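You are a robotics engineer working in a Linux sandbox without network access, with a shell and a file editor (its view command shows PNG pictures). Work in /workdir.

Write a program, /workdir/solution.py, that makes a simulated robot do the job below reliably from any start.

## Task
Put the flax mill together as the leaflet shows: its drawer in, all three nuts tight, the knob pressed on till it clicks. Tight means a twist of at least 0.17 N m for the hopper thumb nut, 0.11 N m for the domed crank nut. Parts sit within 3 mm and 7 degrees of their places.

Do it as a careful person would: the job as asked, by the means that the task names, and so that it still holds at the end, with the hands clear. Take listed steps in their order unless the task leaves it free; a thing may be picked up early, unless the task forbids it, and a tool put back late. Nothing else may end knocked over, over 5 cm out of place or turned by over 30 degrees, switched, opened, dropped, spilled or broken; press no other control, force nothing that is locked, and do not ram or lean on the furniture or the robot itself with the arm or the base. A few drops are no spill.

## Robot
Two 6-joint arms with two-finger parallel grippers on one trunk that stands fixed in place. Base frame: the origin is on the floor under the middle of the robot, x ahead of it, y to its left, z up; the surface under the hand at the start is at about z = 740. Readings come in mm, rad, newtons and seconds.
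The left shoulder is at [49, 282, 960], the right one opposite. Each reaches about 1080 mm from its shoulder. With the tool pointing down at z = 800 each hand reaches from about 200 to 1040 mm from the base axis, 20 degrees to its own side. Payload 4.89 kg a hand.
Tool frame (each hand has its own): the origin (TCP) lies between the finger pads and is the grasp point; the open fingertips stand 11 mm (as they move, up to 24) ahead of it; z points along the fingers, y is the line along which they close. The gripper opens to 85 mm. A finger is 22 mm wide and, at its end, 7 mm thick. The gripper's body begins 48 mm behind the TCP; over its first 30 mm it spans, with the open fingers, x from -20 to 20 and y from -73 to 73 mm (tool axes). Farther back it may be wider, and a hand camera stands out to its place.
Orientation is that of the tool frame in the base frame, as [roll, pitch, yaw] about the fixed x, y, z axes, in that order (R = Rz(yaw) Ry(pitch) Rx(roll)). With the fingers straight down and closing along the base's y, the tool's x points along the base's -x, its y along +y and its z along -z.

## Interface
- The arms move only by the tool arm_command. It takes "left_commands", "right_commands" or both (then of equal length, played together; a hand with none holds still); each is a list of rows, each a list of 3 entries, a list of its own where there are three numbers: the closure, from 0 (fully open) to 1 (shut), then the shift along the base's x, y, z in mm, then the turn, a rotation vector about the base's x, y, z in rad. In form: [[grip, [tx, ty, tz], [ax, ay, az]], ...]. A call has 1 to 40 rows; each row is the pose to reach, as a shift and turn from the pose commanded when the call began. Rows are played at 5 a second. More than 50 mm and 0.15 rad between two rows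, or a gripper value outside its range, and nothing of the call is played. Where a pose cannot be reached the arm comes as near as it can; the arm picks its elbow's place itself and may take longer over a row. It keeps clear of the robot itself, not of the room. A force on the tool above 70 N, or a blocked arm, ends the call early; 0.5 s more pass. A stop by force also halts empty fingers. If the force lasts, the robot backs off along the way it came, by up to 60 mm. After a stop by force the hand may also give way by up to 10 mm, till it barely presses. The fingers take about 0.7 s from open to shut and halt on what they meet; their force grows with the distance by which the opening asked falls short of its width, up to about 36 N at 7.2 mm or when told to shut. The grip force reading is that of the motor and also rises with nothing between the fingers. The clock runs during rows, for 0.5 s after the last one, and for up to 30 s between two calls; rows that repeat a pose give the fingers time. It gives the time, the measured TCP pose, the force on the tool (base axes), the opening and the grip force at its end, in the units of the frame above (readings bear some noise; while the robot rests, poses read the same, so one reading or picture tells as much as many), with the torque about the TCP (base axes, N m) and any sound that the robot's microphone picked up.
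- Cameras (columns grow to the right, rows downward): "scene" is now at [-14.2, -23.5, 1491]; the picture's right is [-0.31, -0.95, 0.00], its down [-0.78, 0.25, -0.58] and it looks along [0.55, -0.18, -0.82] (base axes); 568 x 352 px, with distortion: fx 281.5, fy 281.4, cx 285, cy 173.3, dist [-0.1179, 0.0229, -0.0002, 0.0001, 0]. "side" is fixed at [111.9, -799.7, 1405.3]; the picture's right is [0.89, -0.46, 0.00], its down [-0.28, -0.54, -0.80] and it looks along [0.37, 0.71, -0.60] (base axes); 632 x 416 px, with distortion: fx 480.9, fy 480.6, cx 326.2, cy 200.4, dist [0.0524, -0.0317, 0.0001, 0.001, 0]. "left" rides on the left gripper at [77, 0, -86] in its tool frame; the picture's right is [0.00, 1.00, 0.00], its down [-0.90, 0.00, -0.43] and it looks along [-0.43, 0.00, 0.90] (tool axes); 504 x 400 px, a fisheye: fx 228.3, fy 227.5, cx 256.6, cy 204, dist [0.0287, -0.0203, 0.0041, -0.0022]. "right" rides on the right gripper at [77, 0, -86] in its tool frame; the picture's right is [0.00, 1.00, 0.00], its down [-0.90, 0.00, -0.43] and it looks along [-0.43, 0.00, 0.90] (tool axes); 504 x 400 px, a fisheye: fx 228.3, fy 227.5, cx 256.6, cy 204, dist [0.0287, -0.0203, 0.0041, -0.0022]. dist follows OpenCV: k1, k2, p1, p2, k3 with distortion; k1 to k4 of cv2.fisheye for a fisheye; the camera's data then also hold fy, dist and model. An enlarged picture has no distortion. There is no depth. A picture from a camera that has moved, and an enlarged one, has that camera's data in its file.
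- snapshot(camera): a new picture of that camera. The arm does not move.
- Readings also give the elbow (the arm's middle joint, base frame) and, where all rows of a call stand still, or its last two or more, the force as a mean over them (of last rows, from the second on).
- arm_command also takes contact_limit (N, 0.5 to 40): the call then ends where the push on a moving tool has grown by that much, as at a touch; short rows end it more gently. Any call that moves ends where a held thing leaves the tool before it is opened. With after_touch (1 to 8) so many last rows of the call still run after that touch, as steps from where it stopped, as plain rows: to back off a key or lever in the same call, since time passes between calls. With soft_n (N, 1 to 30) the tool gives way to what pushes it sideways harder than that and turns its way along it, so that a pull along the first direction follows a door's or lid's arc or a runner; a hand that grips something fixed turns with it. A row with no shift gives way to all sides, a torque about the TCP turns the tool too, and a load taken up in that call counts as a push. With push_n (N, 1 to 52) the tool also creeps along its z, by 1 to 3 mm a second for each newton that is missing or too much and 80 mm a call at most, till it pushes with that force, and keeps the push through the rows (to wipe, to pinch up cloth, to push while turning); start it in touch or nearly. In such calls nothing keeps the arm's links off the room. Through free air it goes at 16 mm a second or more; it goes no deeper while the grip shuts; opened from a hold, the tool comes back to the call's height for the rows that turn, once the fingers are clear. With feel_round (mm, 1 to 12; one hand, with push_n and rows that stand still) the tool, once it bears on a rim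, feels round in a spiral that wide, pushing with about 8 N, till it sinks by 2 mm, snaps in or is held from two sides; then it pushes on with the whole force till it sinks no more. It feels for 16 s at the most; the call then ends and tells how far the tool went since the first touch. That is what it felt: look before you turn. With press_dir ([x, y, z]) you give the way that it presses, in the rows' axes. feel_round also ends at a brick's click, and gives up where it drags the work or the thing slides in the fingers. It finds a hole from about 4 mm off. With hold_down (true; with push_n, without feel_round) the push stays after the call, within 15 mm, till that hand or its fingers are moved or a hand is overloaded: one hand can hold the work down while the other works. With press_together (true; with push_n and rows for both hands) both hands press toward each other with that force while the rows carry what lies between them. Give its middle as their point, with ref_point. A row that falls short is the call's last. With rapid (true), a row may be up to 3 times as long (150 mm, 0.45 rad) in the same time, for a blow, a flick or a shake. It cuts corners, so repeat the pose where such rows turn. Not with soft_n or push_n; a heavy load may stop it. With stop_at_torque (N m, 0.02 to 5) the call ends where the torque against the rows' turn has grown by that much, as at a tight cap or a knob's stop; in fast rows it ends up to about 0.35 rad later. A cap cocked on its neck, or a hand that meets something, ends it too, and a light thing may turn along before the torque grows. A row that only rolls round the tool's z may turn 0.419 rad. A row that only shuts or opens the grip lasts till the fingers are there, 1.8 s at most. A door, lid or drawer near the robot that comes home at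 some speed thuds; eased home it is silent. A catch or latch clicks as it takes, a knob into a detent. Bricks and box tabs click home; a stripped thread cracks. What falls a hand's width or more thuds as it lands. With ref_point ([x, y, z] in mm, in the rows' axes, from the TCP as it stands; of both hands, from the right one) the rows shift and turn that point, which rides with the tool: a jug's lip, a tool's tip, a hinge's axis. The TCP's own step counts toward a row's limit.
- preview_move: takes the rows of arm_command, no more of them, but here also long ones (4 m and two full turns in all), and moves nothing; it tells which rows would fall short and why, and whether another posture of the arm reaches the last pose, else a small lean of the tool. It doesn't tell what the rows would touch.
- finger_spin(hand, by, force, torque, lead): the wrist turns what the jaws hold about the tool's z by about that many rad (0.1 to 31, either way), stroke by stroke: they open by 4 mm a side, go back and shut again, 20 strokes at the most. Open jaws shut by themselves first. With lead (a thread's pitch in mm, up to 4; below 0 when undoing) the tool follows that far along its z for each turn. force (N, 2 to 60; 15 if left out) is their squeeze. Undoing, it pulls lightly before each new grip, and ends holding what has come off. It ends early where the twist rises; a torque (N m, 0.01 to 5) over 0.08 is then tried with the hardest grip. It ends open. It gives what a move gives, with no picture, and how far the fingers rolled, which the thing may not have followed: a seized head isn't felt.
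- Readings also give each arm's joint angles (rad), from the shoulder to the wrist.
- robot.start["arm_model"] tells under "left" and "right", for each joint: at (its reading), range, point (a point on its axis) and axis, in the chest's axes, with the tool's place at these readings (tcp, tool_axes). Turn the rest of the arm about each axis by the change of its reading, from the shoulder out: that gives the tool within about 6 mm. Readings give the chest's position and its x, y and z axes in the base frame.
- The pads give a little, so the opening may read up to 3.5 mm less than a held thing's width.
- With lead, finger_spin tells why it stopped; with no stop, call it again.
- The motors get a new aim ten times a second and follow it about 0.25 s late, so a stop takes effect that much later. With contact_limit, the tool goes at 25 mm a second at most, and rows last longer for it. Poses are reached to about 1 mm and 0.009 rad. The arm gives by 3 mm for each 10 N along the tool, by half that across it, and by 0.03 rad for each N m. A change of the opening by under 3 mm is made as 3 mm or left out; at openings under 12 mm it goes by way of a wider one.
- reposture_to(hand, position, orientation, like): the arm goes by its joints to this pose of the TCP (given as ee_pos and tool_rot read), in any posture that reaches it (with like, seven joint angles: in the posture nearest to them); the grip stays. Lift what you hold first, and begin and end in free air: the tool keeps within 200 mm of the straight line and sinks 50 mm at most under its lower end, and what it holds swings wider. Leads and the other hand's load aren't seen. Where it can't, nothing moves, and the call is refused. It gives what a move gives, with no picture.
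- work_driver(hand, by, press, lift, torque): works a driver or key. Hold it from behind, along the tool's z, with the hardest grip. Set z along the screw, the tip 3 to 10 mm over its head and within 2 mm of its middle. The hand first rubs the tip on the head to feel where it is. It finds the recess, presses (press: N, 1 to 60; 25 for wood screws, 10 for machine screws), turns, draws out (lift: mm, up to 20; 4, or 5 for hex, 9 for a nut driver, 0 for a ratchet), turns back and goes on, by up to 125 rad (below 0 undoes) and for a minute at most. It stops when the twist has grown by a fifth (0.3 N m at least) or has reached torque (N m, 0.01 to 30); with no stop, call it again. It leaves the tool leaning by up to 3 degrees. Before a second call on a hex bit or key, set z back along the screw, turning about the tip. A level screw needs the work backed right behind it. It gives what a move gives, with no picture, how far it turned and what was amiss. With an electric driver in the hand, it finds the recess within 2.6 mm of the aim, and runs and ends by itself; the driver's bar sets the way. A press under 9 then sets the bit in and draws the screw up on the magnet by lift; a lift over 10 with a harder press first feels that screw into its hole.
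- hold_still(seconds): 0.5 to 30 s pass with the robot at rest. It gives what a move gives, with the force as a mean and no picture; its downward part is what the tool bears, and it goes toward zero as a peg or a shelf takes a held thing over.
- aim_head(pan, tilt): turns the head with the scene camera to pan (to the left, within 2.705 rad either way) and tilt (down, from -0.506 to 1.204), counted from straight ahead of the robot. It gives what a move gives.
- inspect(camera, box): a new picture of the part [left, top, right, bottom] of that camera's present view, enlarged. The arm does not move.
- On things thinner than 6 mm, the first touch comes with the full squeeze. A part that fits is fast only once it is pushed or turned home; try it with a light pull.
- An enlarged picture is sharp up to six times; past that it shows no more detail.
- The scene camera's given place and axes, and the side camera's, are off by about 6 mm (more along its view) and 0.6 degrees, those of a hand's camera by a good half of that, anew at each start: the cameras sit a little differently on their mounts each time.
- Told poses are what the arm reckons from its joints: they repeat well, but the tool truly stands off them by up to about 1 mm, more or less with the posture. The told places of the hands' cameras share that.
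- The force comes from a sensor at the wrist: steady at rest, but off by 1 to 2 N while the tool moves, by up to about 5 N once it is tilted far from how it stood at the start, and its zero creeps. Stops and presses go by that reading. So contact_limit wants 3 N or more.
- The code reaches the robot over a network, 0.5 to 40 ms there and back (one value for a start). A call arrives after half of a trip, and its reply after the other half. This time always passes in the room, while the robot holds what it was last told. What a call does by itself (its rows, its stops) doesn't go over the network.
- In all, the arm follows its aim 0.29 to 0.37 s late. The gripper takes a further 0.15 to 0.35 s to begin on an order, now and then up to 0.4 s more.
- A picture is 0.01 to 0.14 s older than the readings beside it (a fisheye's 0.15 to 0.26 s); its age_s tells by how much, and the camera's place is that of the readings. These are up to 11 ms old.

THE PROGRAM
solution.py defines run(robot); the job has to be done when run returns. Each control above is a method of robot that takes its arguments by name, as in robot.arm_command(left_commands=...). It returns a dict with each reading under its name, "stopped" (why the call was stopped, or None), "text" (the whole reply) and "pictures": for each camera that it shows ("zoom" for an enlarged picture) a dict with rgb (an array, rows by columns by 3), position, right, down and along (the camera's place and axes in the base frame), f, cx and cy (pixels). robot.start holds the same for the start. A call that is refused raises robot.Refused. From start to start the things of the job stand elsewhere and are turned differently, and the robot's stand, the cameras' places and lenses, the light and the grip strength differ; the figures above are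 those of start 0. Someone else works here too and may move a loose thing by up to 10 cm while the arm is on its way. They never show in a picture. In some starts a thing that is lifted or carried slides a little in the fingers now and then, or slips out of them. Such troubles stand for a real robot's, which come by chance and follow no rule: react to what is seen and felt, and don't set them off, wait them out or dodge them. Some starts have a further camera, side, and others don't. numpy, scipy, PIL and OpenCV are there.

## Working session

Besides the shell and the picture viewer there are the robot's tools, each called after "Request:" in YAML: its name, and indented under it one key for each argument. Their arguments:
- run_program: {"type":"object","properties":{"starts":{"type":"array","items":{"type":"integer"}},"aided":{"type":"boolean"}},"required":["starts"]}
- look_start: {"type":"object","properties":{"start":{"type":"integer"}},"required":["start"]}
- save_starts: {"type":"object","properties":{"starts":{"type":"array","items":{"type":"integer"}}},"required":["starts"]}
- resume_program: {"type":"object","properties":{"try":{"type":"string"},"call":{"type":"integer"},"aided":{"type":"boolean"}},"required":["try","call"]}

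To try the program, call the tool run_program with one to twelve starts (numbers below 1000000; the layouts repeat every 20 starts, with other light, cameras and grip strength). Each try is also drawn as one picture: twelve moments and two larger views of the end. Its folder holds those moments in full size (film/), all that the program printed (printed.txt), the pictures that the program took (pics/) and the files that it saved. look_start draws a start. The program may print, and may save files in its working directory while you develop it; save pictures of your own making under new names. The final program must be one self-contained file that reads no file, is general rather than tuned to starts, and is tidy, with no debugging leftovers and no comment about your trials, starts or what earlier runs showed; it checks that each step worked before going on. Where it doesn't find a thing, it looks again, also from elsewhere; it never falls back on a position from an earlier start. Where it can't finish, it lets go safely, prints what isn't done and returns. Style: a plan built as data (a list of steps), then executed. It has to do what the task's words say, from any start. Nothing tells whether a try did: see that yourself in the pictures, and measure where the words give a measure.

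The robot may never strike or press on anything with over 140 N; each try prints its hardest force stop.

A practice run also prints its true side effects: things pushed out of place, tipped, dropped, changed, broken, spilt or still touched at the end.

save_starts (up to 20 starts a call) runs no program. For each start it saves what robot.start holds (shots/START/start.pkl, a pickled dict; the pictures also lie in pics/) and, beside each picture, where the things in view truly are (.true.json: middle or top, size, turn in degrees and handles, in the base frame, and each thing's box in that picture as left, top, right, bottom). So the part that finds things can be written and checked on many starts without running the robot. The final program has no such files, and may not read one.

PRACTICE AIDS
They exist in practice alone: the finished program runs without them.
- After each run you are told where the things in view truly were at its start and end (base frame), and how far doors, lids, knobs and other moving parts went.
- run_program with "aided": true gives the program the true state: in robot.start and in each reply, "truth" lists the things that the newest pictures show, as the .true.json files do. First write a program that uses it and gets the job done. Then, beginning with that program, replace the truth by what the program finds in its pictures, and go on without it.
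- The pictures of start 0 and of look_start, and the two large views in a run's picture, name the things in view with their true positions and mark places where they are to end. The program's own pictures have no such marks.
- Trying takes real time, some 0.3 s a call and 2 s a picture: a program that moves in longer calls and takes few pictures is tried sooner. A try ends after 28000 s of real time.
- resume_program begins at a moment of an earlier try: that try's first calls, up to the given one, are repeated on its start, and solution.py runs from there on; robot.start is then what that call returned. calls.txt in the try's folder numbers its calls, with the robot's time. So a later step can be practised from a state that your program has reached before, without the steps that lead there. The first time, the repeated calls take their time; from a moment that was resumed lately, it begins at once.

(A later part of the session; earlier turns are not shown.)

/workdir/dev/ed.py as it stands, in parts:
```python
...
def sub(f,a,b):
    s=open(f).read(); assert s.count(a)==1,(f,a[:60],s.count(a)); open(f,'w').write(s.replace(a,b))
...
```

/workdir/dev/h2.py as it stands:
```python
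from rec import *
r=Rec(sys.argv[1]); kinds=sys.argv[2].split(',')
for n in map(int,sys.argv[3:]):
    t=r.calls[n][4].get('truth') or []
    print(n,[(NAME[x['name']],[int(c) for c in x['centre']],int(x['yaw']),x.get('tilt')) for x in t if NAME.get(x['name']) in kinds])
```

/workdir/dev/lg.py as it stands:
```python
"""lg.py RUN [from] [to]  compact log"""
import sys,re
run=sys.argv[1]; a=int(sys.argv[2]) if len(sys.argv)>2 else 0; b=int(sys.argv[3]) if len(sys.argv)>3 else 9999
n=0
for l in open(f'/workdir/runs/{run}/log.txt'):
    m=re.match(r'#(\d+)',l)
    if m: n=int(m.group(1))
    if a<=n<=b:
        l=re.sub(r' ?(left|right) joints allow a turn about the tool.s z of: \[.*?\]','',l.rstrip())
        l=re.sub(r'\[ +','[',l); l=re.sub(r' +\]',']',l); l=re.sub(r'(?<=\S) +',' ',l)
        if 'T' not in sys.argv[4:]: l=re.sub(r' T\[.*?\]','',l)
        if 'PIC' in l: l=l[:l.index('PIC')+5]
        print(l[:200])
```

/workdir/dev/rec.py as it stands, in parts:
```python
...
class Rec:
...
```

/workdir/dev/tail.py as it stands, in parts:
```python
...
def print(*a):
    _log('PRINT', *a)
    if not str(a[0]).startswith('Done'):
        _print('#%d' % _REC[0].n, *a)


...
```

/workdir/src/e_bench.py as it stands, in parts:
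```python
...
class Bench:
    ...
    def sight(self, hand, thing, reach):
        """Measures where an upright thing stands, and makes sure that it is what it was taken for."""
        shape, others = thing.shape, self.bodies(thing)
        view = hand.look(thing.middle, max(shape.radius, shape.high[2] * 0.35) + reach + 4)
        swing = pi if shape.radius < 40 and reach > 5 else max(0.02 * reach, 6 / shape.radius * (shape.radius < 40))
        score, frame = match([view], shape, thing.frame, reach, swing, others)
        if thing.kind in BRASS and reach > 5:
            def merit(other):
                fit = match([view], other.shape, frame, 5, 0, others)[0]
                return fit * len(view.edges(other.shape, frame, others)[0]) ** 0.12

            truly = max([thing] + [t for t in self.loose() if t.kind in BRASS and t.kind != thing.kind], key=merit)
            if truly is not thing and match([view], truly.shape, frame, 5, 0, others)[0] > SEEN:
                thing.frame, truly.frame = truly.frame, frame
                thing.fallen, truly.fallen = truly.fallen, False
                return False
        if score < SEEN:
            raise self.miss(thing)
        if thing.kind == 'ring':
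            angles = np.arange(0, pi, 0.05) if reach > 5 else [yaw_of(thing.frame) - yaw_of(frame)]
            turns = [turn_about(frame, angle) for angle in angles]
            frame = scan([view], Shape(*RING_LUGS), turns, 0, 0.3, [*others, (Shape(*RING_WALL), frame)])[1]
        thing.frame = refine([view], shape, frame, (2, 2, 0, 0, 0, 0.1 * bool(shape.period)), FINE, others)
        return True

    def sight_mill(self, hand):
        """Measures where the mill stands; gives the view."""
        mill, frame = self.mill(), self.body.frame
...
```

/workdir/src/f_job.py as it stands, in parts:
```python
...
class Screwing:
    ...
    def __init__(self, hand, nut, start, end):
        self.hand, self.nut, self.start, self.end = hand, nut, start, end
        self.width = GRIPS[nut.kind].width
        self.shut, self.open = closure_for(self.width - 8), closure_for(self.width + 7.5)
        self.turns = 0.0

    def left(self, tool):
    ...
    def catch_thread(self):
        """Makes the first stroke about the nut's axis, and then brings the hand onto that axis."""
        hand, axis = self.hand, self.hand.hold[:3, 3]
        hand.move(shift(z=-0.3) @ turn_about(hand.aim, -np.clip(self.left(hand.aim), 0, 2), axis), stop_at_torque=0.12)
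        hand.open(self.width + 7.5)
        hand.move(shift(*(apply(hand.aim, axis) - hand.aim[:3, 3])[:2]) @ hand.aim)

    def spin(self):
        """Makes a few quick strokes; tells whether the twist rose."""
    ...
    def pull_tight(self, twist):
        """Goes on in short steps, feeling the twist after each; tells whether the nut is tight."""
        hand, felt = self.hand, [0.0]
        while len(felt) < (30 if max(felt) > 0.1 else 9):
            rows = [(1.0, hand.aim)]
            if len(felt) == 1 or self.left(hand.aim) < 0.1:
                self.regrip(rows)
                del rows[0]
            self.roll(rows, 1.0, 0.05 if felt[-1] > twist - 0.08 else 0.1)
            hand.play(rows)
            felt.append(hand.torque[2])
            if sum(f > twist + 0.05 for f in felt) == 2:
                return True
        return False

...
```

```bash
cd /workdir/dev; python3 fin.py 044; grep -n "tighten\|PRINT" ../runs/044_start102/log.txt | sed -n '1,60p' | cut -c1-200
```

```text
044_start100 collar [ 1  0 -1] t5; crank [ 2  1 -6] t5 y-3; knob [ 2 -3 -6] t5
044_start101 collar [ 2  1 -1] t5; crank [ 3  2 -6] t5 y-0; domed nut [1 2 0] t1; knob [ 3  2 -6] t5
044_start102 collar [ 1  0 -1] t5; crank [ 3  0 -6] t5 y1; domed nut [2 0 0] t2; knob [ 3  1 -8] t5
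044_start91 collar [ 1  0 -1] t3; crank [ 3  0 -4] t4 y0; knob [ 2  0 -6] t4
044_start92 collar [ 1  1 -1] t4; crank [ 2  1 -6] t4 y-1; knob [ 2  0 -6] t4
044_start93 collar [ 1  1 -1] t5; crank [ 4  1 -6] t5 y-0; domed nut [2 1 0] t1; knob [ 4  1 -8] t5
044_start94 collar [ 1  0 -1] t4; crank [ 2  0 -6] t4 y0; knob [ 2  0 -6] t4
044_start95 collar [ 2  0 -1] t4; crank [ 3  1 -6] t4 y0; domed nut [2 0 0] t1; knob [ 3  1 -6] t4
044_start96 collar [ 1  1 -1] t4; crank [ 2  0 -6] t4 y1; knob [ 2  2 -6] t4
044_start97 collar [ 1 -1 -1] t5; crank [ 4 -1 -6] t5 y-1; domed nut [ 2 -1  0] t2; knob [ 3 -2 -8] t5
044_start98 collar [ 1  1 -1] t4; crank [ 3  1 -6] t5 y-0; knob [ 2  2 -6] t5
044_start99 collar [0 0 0] t5; crank [ 2  0 -6] t5 y0; knob [ 2  0 -6] t5
81:PRINT Done: find the parts.
133:PRINT Done: start the drawer in its slot.
147:PRINT Done: push the drawer home.
178:PRINT Done: seat the burr ring.
209:PRINT Done: stand the spindle in the ring.
218:PRINT Trying to put the hopper on: the hopper is not where it was.
302:PRINT Done: put the hopper on.
333:PRINT Done: start the first thumb nut.
334:STEP 7 tighten the first thumb nut
335:#290 t401 tighten>catch_thread R9 [555.7  22.5 859.8] y39 o22.8 F[ 2.3 -0.2  0.1] T[ 0.1  -0.09  0.01] stop_at=0.12 
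336:#291 t402 tighten>catch_thread>open R1 [554.6  22.6 860. ] y39 o30.0 F[ 0.   0.  -0.3] T[ 0.   -0.02  0.  ] 
337:#293 t403 tighten>catch_thread R1 [555.5  23.6 859.7] y39 o30.0 F[ 0.1 -0.2  0.5] T[ 0.02 -0.01  0.  ] 
338:#294 t413 tighten>spin R31 [556.   23.5 859.1] y39 o22.3 F[ 3.4  0.7 -0.5] T[ 0.   -0.06  0.  ] stop_at=0.11 
339:#295 t424 tighten>spin R31 [555.2  23.1 858.4] y39 o22.8 F[ 1.  -0.1 -0.2] T[ 0.11  0.03 -0.01] stop_at=0.11 
340:#296 t434 tighten>spin R31 [555.3  23.  857.7] y39 o22.8 F[ 0.1 -0.2  0.2] T[-0.03 -0.03  0.01] stop_at=0.11 
341:#297 t444 tighten>spin R31 [554.7  23.  857.1] y40 o22.8 F[-3.2 -3.7  0.2] T[0.08 0.12 0.  ] stop_at=0.11 
342:#298 t455 tighten>spin R31 [554.6  22.8 856.4] y39 o22.8 F[-2.6 -0.5  1.3] T[0.1  0.15 0.01] stop_at=0.11 
343:#299 t465 tighten>spin R31 [554.4  22.9 855.8] y39 o22.3 F[-3.5 -0.7  0.3] T[0.08 0.15 0.01] stop_at=0.11 
344:#300 t476 tighten>spin R31 [554.5  23.2 855.3] y39 o22.3 F[-1.9 -0.4  0.5] T[0.04 0.08 0.  ] stop_at=0.11 
345:#301 t486 tighten>spin R31 [554.2  23.2 854.4] y39 o22.3 F[ 0.2 -0.6  0.6] T[0.13 0.13 0.01] stop_at=0.11 
346:#302 t496 tighten>spin R31 [554.7  22.6 853.9] y116 o22.3 F[ 0.  -0.1 -0.2] T[ 0.05 -0.05 -0.19] stop_at=0.11 STOP 29 (right): the torque grew by the amount asked; the commanded pose is now the me
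347:#303 t497 tighten>pull_tight R4 [554.6  22.6 853.9] y116 o22.3 F[-0.5 -1.3 -0.2] T[ 0.19 -0.06  0.11] 
348:#304 t498 tighten>pull_tight R2 [554.5  22.5 853.9] y113 o22.3 F[-0.4 -1.4 -0.4] T[ 0.11 -0.05  0.14] 
349:#305 t500 tighten>pull_tight R2 [554.5  22.5 853.9] y111 o22.3 F[0.1 0.1 0. ] T[-0.02  0.09  0.14] 
350:#306 t500 tighten>pull_tight R2 [554.5  22.5 853.9] y108 o22.3 F[-0.4 -0.8 -0.2] T[ 0.09 -0.04  0.19] 
351:#307 t502 tighten>pull_tight R2 [554.4  22.5 853.9] y105 o22.3 F[-0.3 -0.7  0.1] T[0.09 0.02 0.2 ] 
352:#308 t503 tighten>pull_tight R2 [554.4  22.5 853.9] y102 o22.8 F[ 0.4 -0.6  0.9] T[0.1  0.07 0.16] 
353:#309 t504 tighten>pull_tight R2 [554.4  22.6 853.9] y99 o22.8 F[-0.1 -0.3  0.1] T[ 0.04 -0.03  0.16] 
354:#310 t505 tighten>pull_tight R2 [554.3  22.6 853.9] y96 o22.8 F[ 0.  -0.8  0.1] T[0.12 0.03 0.1 ] 
355:#311 t506 tighten>pull_tight R2 [554.3  22.6 853.9] y93 o22.8 F[ 0.5  0.2 -0.1] T[0.02 0.01 0.11] 
356:#312 t507 tighten>pull_tight R2 [554.2  22.6 853.9] y90 o22.8 F[-1.   0.4  0. ] T[-0.05 -0.11  0.12] 
357:#313 t508 tighten>pull_tight R2 [554.2  22.5 853.8] y87 o22.8 F[ 0.6 -0.1 -0.3] T[0.   0.1  0.06] 
358:#314 t509 tighten>pull_tight R2 [554.2  22.5 853.8] y82 o22.3 F[-1.7 -0.7  0.4] T[ 0.08 -0.12 -0.01] 
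359:#315 t510 tighten>pull_tight R2 [554.2  22.6 853.8] y76 o22.3 F[-3.3 -0.2 -0.2] T[0.   0.   0.15] 
360:#316 t511 tighten>pull_tight R2 [554.2  22.7 853.8] y73 o22.3 F[-3.3 -0.8  1.2] T[0.12 0.03 0.2 ] 
361:#317 t512 tighten>pull_tight R2 [554.2  22.9 853.7] y71 o22.8 F[-3.1 -0.4  1.1] T[0.02 0.06 0.16] 
362:#318 t513 tighten>pull_tight R2 [554.2  23.2 853.7] y68 o22.8 F[-2.4 -0.6  0.1] T[0.08 0.01 0.16] 
363:#319 t514 tighten>pull_tight R2 [554.   22.7 853.7] y65 o22.8 F[-1.5  2.3  0.6] T[ 0.01 -0.02  0.15] 
364:#320 t515 tighten>pull_tight R2 [553.9  22.7 853.7] y62 o22.8 F[-3.9  0.4  1.5] T[0.05 0.02 0.14] 
365:#321 t516 tighten>pull_tight R2 [554.   22.7 853.7] y59 o22.8 F[-3.1  0.4  0.9] T[0.07 0.06 0.13] 
366:#322 t517 tighten>pull_tight R2 [554.   22.8 853.6] y56 o22.8 F[-3.8  0.1  0.3] T[ 0.1  -0.05  0.08] 
367:#323 t518 tighten>pull_tight R2 [554.   23.  853.4] y50 o22.3 F[-3.1  0.8  0.2] T[ 0.12  0.07 -0.01] 
368:#324 t519 tighten>pull_tight R2 [554.3  23.2 853.4] y45 o22.3 F[-2.3  0.8  0.3] T[0.08 0.07 0.12] 
369:#325 t520 tighten>pull_tight R2 [553.9  22.9 853.4] y42 o22.3 F[-1.2  3.4  0.3] T[0.03 0.03 0.19] 
370:#326 t523 tighten>pull_tight R7 [554.7  22.3 853.6] y118 o22.8 F[-0.3 -0.4 -0.1] T[0.02 0.01 0.09] 
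371:#327 t524 tighten>pull_tight R2 [554.7  22.3 853.6] y113 o22.8 F[-0.4 -0.8 -0.1] T[ 0.08 -0.02  0.06] 
372:#328 t526 tighten>pull_tight R2 [554.6  22.2 853.3] y107 o22.3 F[ 0.7  0.3 -3.6] T[0.   0.04 0.02] 
373:#329 t527 tighten>pull_tight R2 [554.5  22.2 853.2] y101 o22.3 F[-0.2 -0.2 -3.5] T[0.03 0.02 0.2 ] 
374:#330 t528 tighten>pull_tight R2 [554.5  22.2 853.2] y99 o22.8 F[-0.2 -0.3 -3.8] T[0.05 0.01 0.17] 
375:#331 t529 tighten>pull_tight R2 [554.4  22.2 853.2] y96 o22.8 F[-0.6 -0.1 -3.9] T[ 0.02 -0.04  0.16] 
376:#332 t540 tighten>spin R29 [554.2  23.4 854.9] y39 o22.8 F[-3.   1.9  0.5] T[ 0.01 -0.01  0.17] stop_at=0.11 
377:#333 t550 tighten>spin R31 [553.9  23.3 855.1] y39 o22.3 F[-0.7 -0.9 -0.5] T[ 0.14 -0.09  0.2 ] stop_at=0.11 
378:#334 t560 tighten>spin R31 [553.9  23.4 854.4] y39 o22.3 F[-2.4  0.7  0. ] T[0.02 0.03 0.2 ] stop_at=0.11 
379:#335 t571 tighten>spin R31 [553.5  23.3 854.6] y39 o22.3 F[0.1 0.3 0.5] T[-0.05  0.04  0.16] stop_at=0.11 
380:#336 t581 tighten>spin R31 [553.7  23.6 854.4] y39 o22.3 F[-1.7  0.8 -0.4] T[0.14 0.08 0.19] stop_at=0.11 
381:#337 t592 tighten>spin R31 [553.4  23.5 854.1] y39 o22.3 F[-2.5  0.   0.6] T[0.04 0.02 0.2 ] stop_at=0.11 
382:#338 t596 tighten>pull_tight R7 [553.7  23.  854.1] y115 o22.8 F[-0.7 -0.8  3.2] T[0.02 0.01 0.09] 
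383:#339 t597 tighten>pull_tight R2 [553.5  22.8 853.8] y110 o22.8 F[-0.4 -0.3  3.1] T[0.   0.02 0.07] 
384:#340 t598 tighten>pull_tight R2 [553.5  22.8 853.5] y104 o22.3 F[ 0.2 -0.1  2.1] T[0.02 0.08 0.05] 
385:#341 t599 tighten>pull_tight R2 [553.4  22.9 852.8] y98 o22.3 F[0.  0.6 0. ] T[ 0.03 -0.06  0.16] 
```

```bash
cd /workdir/dev && grep -n "tighten\|PRINT" ../runs/044_start102/log.txt | grep -A200 "does not get tight" | grep -v "spin R" | cut -d' ' -f1,3,4,8- | cut -c1-130 | head -70; python3 - <<'E'
from rec import *
import glob,os
for d in sorted(glob.glob('/workdir/runs/044_*')+glob.glob('/workdir/runs/038_*')):
    r=Rec(os.path.basename(d)); out=[]; cur=[]; g=0
    for n in sorted(r.calls):
        c=r.calls[n]
        if c[2].endswith('pull_tight'):
            side='left' if 'left_commands' in c[3] else 'right'
            cur.append(c[4][side+'_torque'][2]); g=max(g,c[4][side+'_grasp_force'])
        elif cur:
            out.append('%d:%.2f'%(len(cur),max(cur))); cur=[]
    print(d[-12:],'grip',g,' '.join(out))
E
```

```text
471:PRINT to tighten nut: the thumb nut does not get tight.
513:STEP tighten the
514:#461 tighten>hold_nut>take_hold>park>travel R10 1089.2] y0 o85.2 F[ 0.3  0.4 -0.3] T[-0.06  0.06 -0.01] 
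515:#464 tighten>hold_nut>take_hold>travel L12  937.7] y-80 o36.8 F[0.9 0.6 0. ] T[-0.07  0.15  0.  ] 
516:#465 tighten>hold_nut>take_hold>sight_mill PIC 329, 334]
520:#467 tighten>hold_nut>take_hold L5 884.8] y-80 o36.8 F[0.9 0.9 0.5] T[-0.11  0.14  0.01] 
521:#469 tighten>hold_nut>take_hold>grab L8  860. ] y-80 o36.8 F[1.1 1.5 0.2] T[-0.18  0.17  0.01] contact=5 
522:#470 tighten>hold_nut>take_hold>grab>open L1 860.1] y-80 o22.3 F[1.7 1.8 1.4] T[-0.17  0.2  -0.05] 
523:#472 tighten>catch_thread L8  859.8] y-84 o22.3 F[1.9 0.8 0.9] T[-0.11  0.19 -0.14] stop_at=0.12 STOP 3 (left): the torque gre
524:#473 tighten>catch_thread>open L1  859.8] y-84 o29.5 F[1.4 1.  0.6] T[-0.13  0.2   0.02] 
525:#475 tighten>catch_thread L1  859.8] y-84 o29.5 F[1.3 1.1 0.3] T[-0.14  0.19  0.01] 
526:#476 tighten>spin L39 859.5] y-138 o22.8 F[0.8 1.1 0.2] T[-0.08  0.18  0.05] stop_at=0.11 
527:#477 tighten>spin L31 859.3] y-95 o22.8 F[ 1.1  1.5 -0.2] T[-0.19  0.14 -0.1 ] stop_at=0.11 STOP 10 (left): the torque grew by
528:#478 tighten>pull_tight L5 859.4] y-64 o22.8 F[ 1.1  1.6 -0.1] T[-0.23  0.19  0.19] 
529:#479 tighten>pull_tight L2 859.4] y-67 o22.8 F[ 0.5  0.9 -0.2] T[-0.13  0.13  0.16] 
530:#480 tighten>pull_tight L2 859.4] y-70 o22.8 F[0.5 0.5 0.3] T[-0.02  0.06  0.15] 
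531:#481 tighten>pull_tight L2 859.4] y-73 o22.8 F[0.5 0.4 0. ] T[-0.02  0.11  0.12] 
532:#482 tighten>pull_tight L2 859.4] y-76 o22.8 F[0.4 1.4 0.1] T[-0.18  0.07  0.09] 
533:#483 tighten>pull_tight L2 859.4] y-82 o22.3 F[ 0.7  0.9 -0.1] T[-0.11  0.1   0.03] 
534:#484 tighten>pull_tight L2 859.5] y-87 o22.3 F[ 0.7  1.  -0.4] T[-0.11  0.11  0.18] 
535:#485 tighten>pull_tight L2 859.5] y-90 o22.3 F[1.3 0.7 0. ] T[-0.1   0.17  0.24] 
536:#486 tighten>pull_tight L2 859.5] y-93 o22.8 F[ 0.5  1.2 -0.1] T[-0.16  0.08  0.22] 
537:#487 tighten>pull_tight L2 859.5] y-95 o22.8 F[0.4 1.  0.4] T[-0.12  0.09  0.17] 
538:#488 tighten>pull_tight L2 859.5] y-99 o22.8 F[ 1.1  1.3 -0.3] T[-0.16  0.17  0.17] 
539:#489 tighten>pull_tight L2 859.5] y-101 o22.8 F[1.1 1.  0.3] T[-0.13  0.13  0.14] 
540:#490 tighten>pull_tight L2 859.5] y-104 o22.8 F[0.6 1.1 0.3] T[-0.12  0.12  0.1 ] 
541:#491 tighten>pull_tight L2 859.5] y-107 o22.8 F[ 0.8  1.4 -1.1] T[-0.16  0.08  0.09] 
542:#492 tighten>pull_tight L2 859.5] y-113 o22.3 F[0.4 1.3 0. ] T[-0.14  0.08  0.05] 
543:#493 tighten>pull_tight L2 23.6 859.5] y-119 o22.3 F[0.4 1.5 0.1] T[-0.17  0.08  0.21] 
544:#494 tighten>pull_tight L2 23.6 859.5] y-121 o22.3 F[ 0.6  0.8 -0.7] T[-0.17  0.04  0.22] 
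545:#495 tighten>pull_tight L2 23.6 859.5] y-124 o22.8 F[ 1.4  1.1 -0.9] T[-0.12  0.16  0.21] 
546:#496 tighten>pull_tight L2 859.5] y-127 o22.8 F[ 0.7  1.  -0.1] T[-0.1   0.14  0.17] 
547:#497 tighten>pull_tight L2 23.7 859.5] y-130 o22.8 F[0.9 0.9 0. ] T[-0.09  0.12  0.15] 
548:#498 tighten>pull_tight L2 23.7 859.5] y-133 o22.8 F[ 0.6  0.7 -0.2] T[-0.07  0.11  0.11] 
549:#499 tighten>pull_tight L7 859.6] y-62 o22.8 F[0.6 0.7 0.4] T[-0.12  0.16  0.24] 
550:#500 tighten>open L1 859.6] y-62 o31.6 F[1.  0.9 0.4] T[-0.11  0.14  0.  ] 
551:PRINT tighten the
580:PRINT start the
581:STEP tighten the
582:#524 tighten>catch_thread R9  860.1] y-140 o22.8 F[-0.1 -1.   0. ] T[0.12 0.06 0.02] stop_at=0.12 
583:#525 tighten>catch_thread>open R1  860.1] y-140 o30.0 F[ 0.2 -0.5 -0.4] T[0.06 0.04 0.01] 
584:#527 tighten>catch_thread R1  860.2] y-140 o30.0 F[-0.3 -0.5 -0.3] T[ 0.04 -0.04  0.  ] 
594:#537 tighten>pull_tight R7   854.4] y-63 o22.3 F[ 0.5 -0.1  0.3] T[0.01 0.   0.08] 
595:#538 tighten>pull_tight R2   854.4] y-69 o22.3 F[0.2 0.  0.1] T[0.01 0.01 0.14] 
596:#539 tighten>pull_tight R2  854.4] y-72 o22.3 F[ 0.3 -0.9 -0.1] T[0.13 0.03 0.11] 
597:#540 tighten>pull_tight R2  854.4] y-75 o22.3 F[-0.5 -1.3  0. ] T[ 0.17 -0.08  0.16] 
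598:#541 tighten>pull_tight R2  854.4] y-77 o22.3 F[ 1.1 -0.2  0.2] T[0.06 0.02 0.17] 
599:#542 tighten>pull_tight R2  854.4] y-80 o22.3 F[ 0.7 -0.4  0.2] T[0.07 0.11 0.17] 
600:#543 tighten>pull_tight R2  854.4] y-83 o22.8 F[ 0.9 -0.5  0.3] T[0.07 0.07 0.18] 
601:#544 tighten>pull_tight R2  854.4] y-86 o22.8 F[-0.6 -0.6  0.4] T[ 0.06 -0.11  0.18] 
602:#545 tighten>pull_tight R2  854.4] y-89 o22.8 F[ 0.4 -0.1 -0.3] T[ 0.05 -0.01  0.16] 
603:#546 tighten>pull_tight R2  854.4] y-92 o22.8 F[ 1.  -0.3  0.2] T[0.07 0.07 0.12] 
604:#547 tighten>pull_tight R2  854.4] y-94 o22.8 F[-0.7 -0.4  0.9] T[ 0.   -0.1   0.11] 
605:#548 tighten>pull_tight R2 -106.7  854.4] y-97 o22.8 F[ 0.7 -0.9  0.2] T[0.08 0.01 0.07] 
606:#549 tighten>pull_tight R2 -106.6  854.4] y-103 o22.3 F[ 0.1 -0.4  0.6] T[ 0.04 -0.02  0.02] 
607:#550 tighten>pull_tight R2  854.4] y-109 o22.3 F[ 0.5 -0.8  0.1] T[0.07 0.01 0.14] 
608:#551 tighten>pull_tight R2  854.4] y-112 o22.3 F[ 0.6 -0.8  0.6] T[0.14 0.03 0.16] 
609:#552 tighten>pull_tight R2 -107.   854.4] y-114 o22.8 F[-0.5 -0.9  0.5] T[0.08 0.02 0.17] 
610:#553 tighten>pull_tight R2  854.3] y-117 o22.8 F[ 0.  -0.3 -0.1] T[0.06 0.03 0.18] 
611:#554 tighten>pull_tight R2  854.3] y-120 o22.8 F[-0.3 -0.5  0.1] T[ 0.06 -0.1   0.15] 
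612:#555 tighten>pull_tight R2  854.3] y-123 o22.8 F[ 0.4 -0.6  0.8] T[0.07 0.09 0.13] 
613:#556 tighten>pull_tight R2  854.3] y-126 o22.8 F[ 0.6 -0.8 -0.3] T[0.1  0.03 0.12] 
614:#557 tighten>pull_tight R2  854.3] y-129 o22.8 F[ 0.3 -1.3  0.7] T[0.14 0.01 0.08] 
615:#558 tighten>pull_tight R2  854.3] y-135 o22.3 F[ 0.6 -0.3 -0.2] T[0.   0.06 0.01] 
616:#559 tighten>pull_tight R7   854.3] y-63 o22.8 F[ 0.3 -1.   0.5] T[0.09 0.07 0.16] 
617:#560 tighten>pull_tight R2  854.3] y-66 o22.8 F[ 0.2 -0.6  0.6] T[0.09 0.01 0.1 ] 
618:#561 tighten>pull_tight R2   854.3] y-69 o22.8 F[0.1 0.1 0.5] T[-0.01  0.04  0.09] 
619:#562 tighten>pull_tight R2   854.3] y-75 o22.8 F[ 0.  -0.7 -0.2] T[ 0.09 -0.02  0.03] 
620:#563 tighten>pull_tight R2  854.3] y-80 o22.1 F[ 0.1 -1.   0.1] T[0.13 0.03 0.14] 
621:#564 tighten>pull_tight R2  854.3] y-83 o22.3 F[-0.1 -0.6  0.5] T[ 0.05 -0.04  0.21] 
/038_start43 grip 25.9 21:0.24 7:0.23 10:0.19
/038_start60 grip 43.8 3:0.24 2:0.31
/038_start61 grip 40.9 3:0.26 5:0.31 6:0.27
/038_start62 grip 28.5 7:0.26 5:0.25 11:0.24
/038_start64 grip 27.2 7:0.25 15:0.23 9:0.20
/038_start65 grip 23.2 29:0.25 13:0.25 18:0.25 6:0.28
/038_start66 grip 37.6 2:0.33 3:0.25 5:0.23
/038_start67 grip 34.5 3:0.28 7:0.26 8:0.22
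/038_start68 grip 36.9 2:0.32 13:0.32 6:0.27
/038_start69 grip 37.3 2:0.33 4:0.27 6:0.17
/038_start70 grip 30.8 2:0.25 7:0.28 6:0.20
/038_start79 grip 41.7 8:0.27 10:0.26 8:0.18
044_start100 grip 42.3 12:0.29 9:0.25 4:0.28
044_start101 grip 27.8 22:0.25 2:0.25 6:0.26
044_start102 grip 24.4 29:0.20 29:0.20 29:0.23 29:0.22 22:0.24 29:0.21 29:0.21 29:0.24 19:0.24 8:0.10 13:0.21
/044_start91 grip 26.0 26:0.25 20:0.24 11:0.19
/044_start92 grip 40.1 6:0.25 10:0.25 7:0.24
/044_start93 grip 30.7 10:0.28 8:0.30 6:0.21
/044_start94 grip 27.6 12:0.23 29:0.23 19:0.23 5:0.20
/044_start95 grip 38.6 6:0.25 6:0.26 6:0.28
/044_start96 grip 38.9 8:0.27 2:0.30 6:0.29
/044_start97 grip 38.4 5:0.32 6:0.26 5:0.24
/044_start98 grip 43.5 7:0.27 8:0.28 6:0.23
/044_start99 grip 30.8 13:0.29 3:0.31 4:0.21
```

View /workdir/runs/044_start102/film.png

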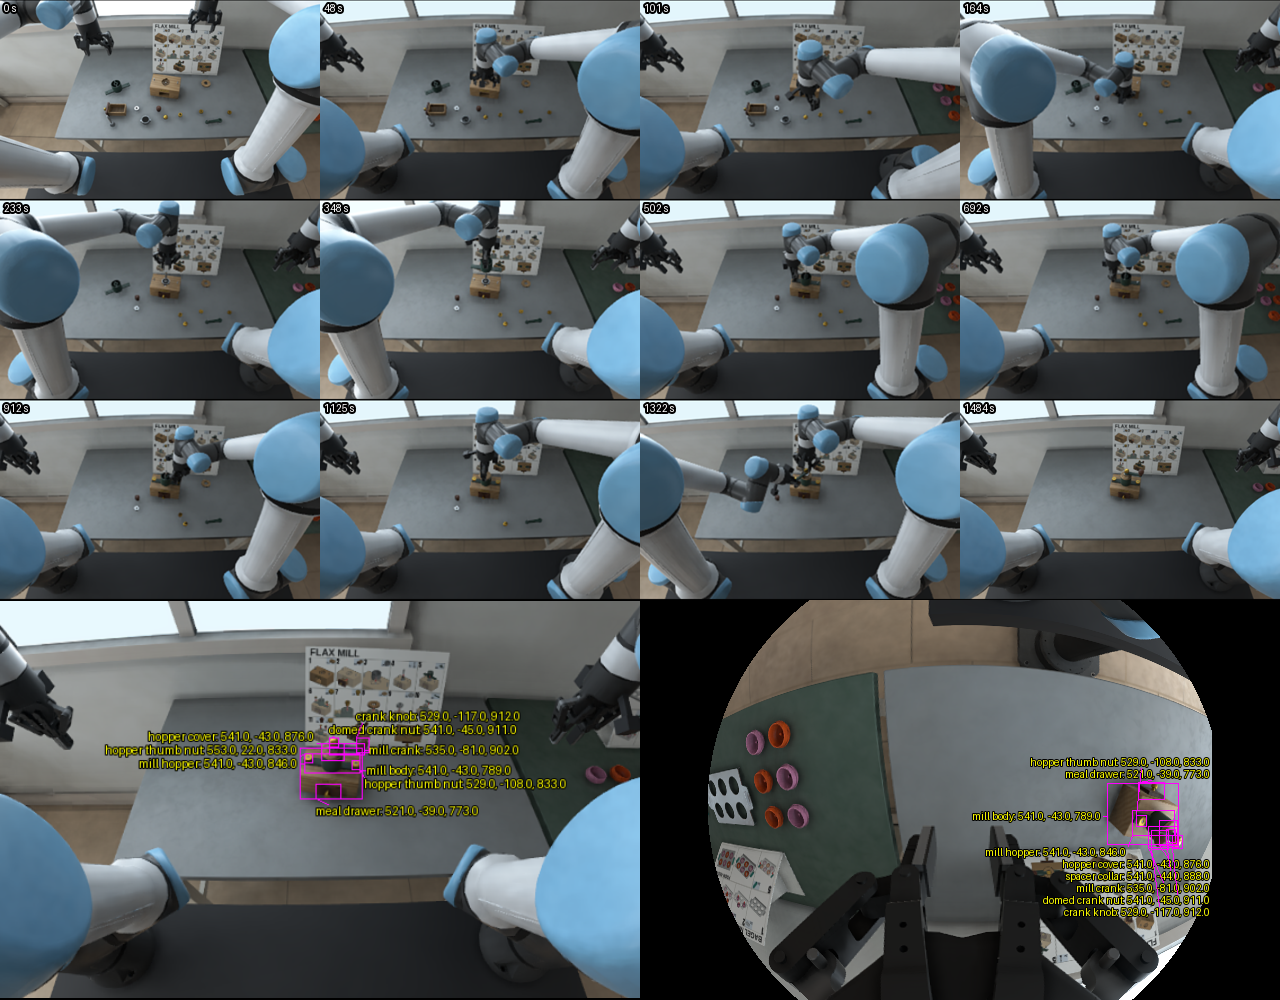

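```bash
cd /workdir/dev && python3 lg.py 044_start93 92 108 | cut -c1-200; python3 h2.py 044_start93 "collar" 60 92 96 98 100 102 104 106 107; python3 - <<'E'
from rec import *
import glob,os
z=[]
for d in sorted(glob.glob('/workdir/runs/044_*')):
    r=Rec(os.path.basename(d)); out=[]
    for n in sorted(r.calls):
        c=r.calls[n]
        if c[1]=='arm_command' and (c[2].endswith('tighten>open') or (c[2].endswith('catch_thread') and 'stop_at_torque' not in c[3])):
            side='left' if 'left_commands' in c[3] else 'right'
            out.append('%s%.3f'%(side[0],c[4][side+'_torque'][2]))
    print(d[-12:],' '.join(out))
E
```

```text
#92 t143 make_room>move_aside>put_down>release>open L1 [679.8 199.4 765.6] y-45 o36.3 F[0.5 -0.7 0.5]
#94 t144 make_room>move_aside>put_down>come_up>travel L3 [679.6 200.3 884.9] y-45 o36.7 F[0.1 -0.6 0.2]
#96 t146 make_room>move_aside>examine>travel L6 [508.4 157. 909.6] y-60 o85.1 F[0.5 -0.8 -0.3]
#97 t146 make_room>move_aside>examine PIC l
#99 t151 make_room>move_aside>examine>travel L21 [508.3 156.4 898.1] y90 o85.1 F[0.3 0.2 1.]
#100 t151 make_room>move_aside>examine PIC l
   = examine [0.45, 0.45, 0.38, 0.38] collar [509. 156.3 740.] y180.0 t0.0 ERR [1. -0.7 -0.] y0.0 tt0
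#103 t160 make_room>move_aside>travel L39 [509. 156.2 781.] y180 o40.7 F[-0.3 -0.6 0.2]
#105 t163 make_room>move_aside>grab L8 [509.2 156.4 766.5] y180 o40.7 F[0.8 0.1 0.7] contact=5
#106 t164 make_room>move_aside>grab>open L1 [509.3 156.4 766.5] y180 o0.0 F[0.6 -0.7 0.1]
#107 t166 make_room>move_aside>grab>open L1 [509.3 156.4 766.5] y180 o40.0 F[0.4 -0.3 0.]
PRINT Trying to start the drawer in its slot: the fingers did not close on the collar.
60 [('collar', [508, 157, 745], -153, 0)]
92 [('collar', [508, 157, 745], -153, 0)]
96 [('collar', [508, 157, 745], -153, 0)]
98 [('collar', [508, 157, 745], -153, 0)]
100 [('collar', [508, 157, 745], -153, 0)]
102 [('collar', [508, 157, 745], -153, 0)]
104 [('collar', [604, 165, 745], 180, 0)]
106 [('collar', [604, 165, 745], 180, 0)]
107 [('collar', [604, 165, 745], 180, 0)]
044_start100 r0.000 r-0.010 r-0.010 r0.000 r-0.020 r-0.010
044_start101 r-0.010 r0.000 r0.020 r-0.010 r0.010 r0.000
044_start102 r0.000 l0.010 l0.000 r0.000 r0.000 r-0.020 r-0.010
/044_start91 l0.010 l0.000 l0.010 l0.010 r0.000 r0.010
/044_start92 l-0.020 l-0.010 r0.000 r-0.040 l0.010 l0.000
/044_start93 l0.010 l0.010 r0.010 r0.000 r0.010 r0.020
/044_start94 r0.000 r-0.010 r-0.010 r-0.010 l-0.010 l0.000
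/044_start95 r-0.020 r-0.020 r-0.010 r-0.030 r-0.030 r-0.020
/044_start96 r0.000 r0.010 r0.010 r0.000 r0.000 r0.010
/044_start97 r-0.010 r0.010 r0.000 r0.000 r0.010 r-0.010
/044_start98 r0.000 r0.000 r0.000 r0.000 r0.010 r0.000
/044_start99 l0.020 l0.010 l0.010 l0.010 l0.010 l0.020
```

```bash
cd /workdir/dev && python3 - <<'E'
from ed import *
sub(F,'''        """Goes on in short steps, feeling the twist after each; tells whether the nut is tight."""
''','''        """Goes on in short steps, feeling the twist after each; tells whether the nut is tight.

        It aims well above the twist wanted; a little above will do where the fingers slip before that."""
''')
sub(F,"felt.append(hand.torque[2])","felt.append(hand.torque[2] - self.no_twist)")
sub(F,'''                return True
        return False

    def run''','''                return True
        return sum(f > twist + 0.015 for f in felt) >= 3

    def run''')
sub(F,"        self.turns = 0.0\n","        self.turns, self.no_twist = 0.0, 0.0\n")
sub(F,'''[:2]) @ hand.aim)

    def spin''','''[:2]) @ hand.aim, rest=3)
        self.no_twist = hand.torque[2]

    def spin''')
E
cat ../src/a_geometry.py | sed -n 58,243p
```

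```text
def yaw_of(frame):
    return np.arctan2(-frame[0, 1], frame[1, 1])


def tilt_of(frame):
    return np.arccos(np.clip(frame[2, 2], -1, 1))


def turn_about(frame, angle, point=(0, 0, 0)):
    """A pose turned about the upright through one of its own points."""
    centre = shift(*apply(frame, point))
    return centre @ turn(z=angle) @ inv(centre) @ frame


def apart(a, b):
    """How far two poses lie from each other, seen from above."""
    return norm(a[:2, 3] - b[:2, 3])


DOWN = turn(y=pi)


# ---------------------------------------------------------------- solids

class Solid:
    """A piece of a shape. A hollow one is cut out of the pieces before it in its group.
    Trust is how well its edges mark its place in a picture: rounded ones do so poorly."""

    def __init__(self, colour, frame, hollow, trust):
        self.colour, self.frame, self.back = colour, frame, inv(frame)
        self.hollow, self.trust, self.group = hollow, trust, 0

    def placed(self, frame, group):
        other = copy(self)
        other.frame, other.back, other.group = frame @ self.frame, inv(frame @ self.frame), group
        return other

    def outline(self, eye):
        return np.zeros((0, 2, 3))


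class Lathe(Solid):
    """A solid of revolution, given by its (radius, height) corners from the bottom up.

    A corner with a third entry is smooth: it shows only where it is the outline."""

    def __init__(self, colour, corners, frame=np.eye(4), hollow=False, trust=1.0):
        super().__init__(colour, frame, hollow, trust)
        self.r, self.z = np.array([c[:2] for c in corners], float).T
        self.sharp = [len(c) == 2 for c in corners]

    def gap(self, points):
        x, y, z = np.moveaxis(apply(self.back, points), -1, 0)
        ends = np.maximum(self.z[0] - z, z - self.z[-1])
        return np.maximum(np.hypot(x, y) - np.interp(z, self.z, self.r), ends)

    def edges(self):
        """Rows of point, tangent and the normals of the two faces there, and which are sharp."""
        dr, dz = np.diff(np.r_[0, self.r, 0]), np.diff(np.r_[self.z[0], self.z, self.z[-1]])
        rows, sharp = [], []
        for k, (r, z) in enumerate(zip(self.r, self.z)):
            a = np.linspace(0, 2 * pi, 4 * int(3.5 + r * 0.6), endpoint=False) + 0.03
            c, s, one = np.cos(a), np.sin(a), np.ones(len(a))
            faces = [np.c_[dz[j] * c, dz[j] * s, -dr[j] * one] for j in (k, k + 1)]
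            rows.append(np.stack([np.c_[r * c, r * s, z * one], np.c_[-s, c, 0 * one]] + faces, 1))
            sharp += [self.sharp[k]] * len(a)
        return np.vstack(rows), np.array(sharp)

    def outline(self, eye):
        """Rows of point and tangent where the sides turn away from an eye."""
        e = apply(self.back, eye)
        away, bearing = max(np.hypot(e[0], e[1]), 1e-6), np.arctan2(e[1], e[0])
        rows = [super().outline(eye)]
        for r0, z0, dr, dz in zip(self.r, self.z, np.diff(self.r), np.diff(self.z)):
            c = (dz * r0 - dr * (z0 - e[2])) / (max(dz, 1e-6) * away)
            if abs(c) < 1 and dz > 1.5 and not self.hollow:
                n = int(np.hypot(dr, dz) * away / norm(e) / 1.5) + 1
                t = (np.arange(n)[:, None] + 0.5) / n
                for a in (bearing + np.arccos(c), bearing - np.arccos(c)):
                    side = np.array([dr * np.cos(a), dr * np.sin(a), dz])
                    foot = np.array([r0 * np.cos(a), r0 * np.sin(a), z0])
                    rows.append(np.stack([foot + t * side, 0 * t + unit(side)], 1))
        return np.vstack(rows)


class Block(Solid):
    """A box, given by its spans along x, y and z."""

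    def __init__(self, colour, x, y, z, frame=np.eye(4), hollow=False, trust=1.0):
        super().__init__(colour, frame, hollow, trust)
        self.low, self.high = np.array([x, y, z], float).T

    def gap(self, points):
        p = apply(self.back, points)
        out = np.maximum(self.low - p, p - self.high)
        return np.maximum(np.maximum(out[..., 0], out[..., 1]), out[..., 2])

    def edges(self):
        rows, size, axis = [], self.high - self.low, np.eye(3)
        for k, a, b in product(range(3), (0, 1), (0, 1)):
            n = int(np.sqrt(size[k] * 5)) + 1
            t = np.outer((np.arange(n) + 1) / (n + 1), axis[k]) + a * axis[k - 1] + b * axis[k - 2]
            directions = axis[k], axis[k - 1] * (a - 0.5), axis[k - 2] * (b - 0.5)
            rows.append(np.stack([self.low + t * size] + [0 * t + d for d in directions], 1))
        rows = np.vstack(rows)
        return rows, np.ones(len(rows), bool)


class Shape:
    """Solids added to, or hollowed out of, each other. It looks the same after a turn by period."""

    def __init__(self, *solids, period=0.0):
        self.solids, self.period = solids, period
        edges = [s.edges() for s in solids]
        rows = np.vstack([carried(s.frame, e[0]) for s, e in zip(solids, edges)])
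        sharp = np.concatenate([e[1] for e in edges])
        owner = np.repeat(np.arange(len(solids)), [len(e[1]) for e in edges])
        u = unit(np.cross(rows[:, 1], [0.31, 0.47, 0.83]))
        a = np.arange(16)[:, None, None] * pi / 8
        filled = self.contains(rows[:, 0] + 0.15 * (np.cos(a) * u + np.sin(a) * np.cross(rows[:, 1], u))).sum(0)
        real = (filled > 0) & (filled < 16) & (~sharp | (abs(filled - 8) > 1))
        self.rows, self.sharp, self.owner = rows[real], sharp[real], owner[real]
        self.trust = np.array([s.trust for s in solids])
        self.points = self.rows[:, 0]
        self.low, self.high = self.points.min(0), self.points.max(0)
        self.middle = (self.low + self.high) / 2
        self.radius = norm((self.points - self.middle)[:, :2], axis=1).max()

    def contains(self, points):
        inside = {s.group: False for s in self.solids}
        for s in self.solids:
            within = s.gap(points) <= 0
            inside[s.group] = inside[s.group] & ~within if s.hollow else inside[s.group] | within
        return np.any(list(inside.values()), axis=0)

    def near(self, points, margin):
        """Which points lie within a margin of the box round the shape."""
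        return np.all((points > self.low - margin) & (points < self.high + margin), axis=-1)

    def gap(self, points, enough):
        """How near the points come to the shape, its hollows filled; at most enough."""
        points = points[self.near(points, enough)]
        return min(s.gap(points).min(initial=enough) for s in self.solids if not s.hollow)

    def edges(self, eye):
        """Rows of point and tangent of what would be an edge to an eye, and each row's solid."""
        facing = np.einsum('nk,nfk->nf', eye - self.points, self.rows[:, 2:]) > 0
        shown = (self.sharp | (facing[:, 0] != facing[:, 1])) & (self.trust[self.owner] > 0)
        outlines = [carried(s.frame, s.outline(eye)) for s in self.solids]
        owner = np.repeat(np.arange(len(outlines)), [len(o) for o in outlines])
        return np.vstack([self.rows[shown, :2]] + outlines), np.r_[self.owner[shown], owner]


def joined(bodies, period=2 * pi):
    """One shape out of (shape, pose) pairs."""
    return Shape(*[s.placed(frame, k) for k, (shape, frame) in enumerate(bodies) for s in shape.solids], period=period)


RAY = np.r_[0.9, 1.6, 2.5:12:1.5, 12:40:2.5, 40:260:4]


def visible(points, eye, bodies):
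    """Which of the points an eye sees past the (shape, pose) pairs."""
    seen = np.ones(len(points), bool)
    for shape, frame in bodies:
        back = inv(frame)
        local = apply(back, points[seen])
        probes = local[:, None] + RAY[:, None] * unit(apply(back, eye) - local)[:, None]
        hit = shape.near(probes, 1.0)
        if hit.any():
            hit[hit] = shape.contains(probes[hit])
            seen[seen] = ~hit.any(1)
    return seen


def clearance(movers, bodies, enough=15.0):
    """The least gap between two lists of (shape, pose) pairs; at most enough."""
    least = enough
    for (a, frame_a), (b, frame_b) in product(movers, bodies):
        size = (norm(a.high - a.low) + norm(b.high - b.low)) / 2
        if norm(apply(frame_a, a.middle) - apply(frame_b, b.middle)) < size + least:
            least = b.gap(apply(inv(frame_b) @ frame_a, a.points), least)
            least = a.gap(apply(inv(frame_a) @ frame_b, b.points), least)
    return least
```

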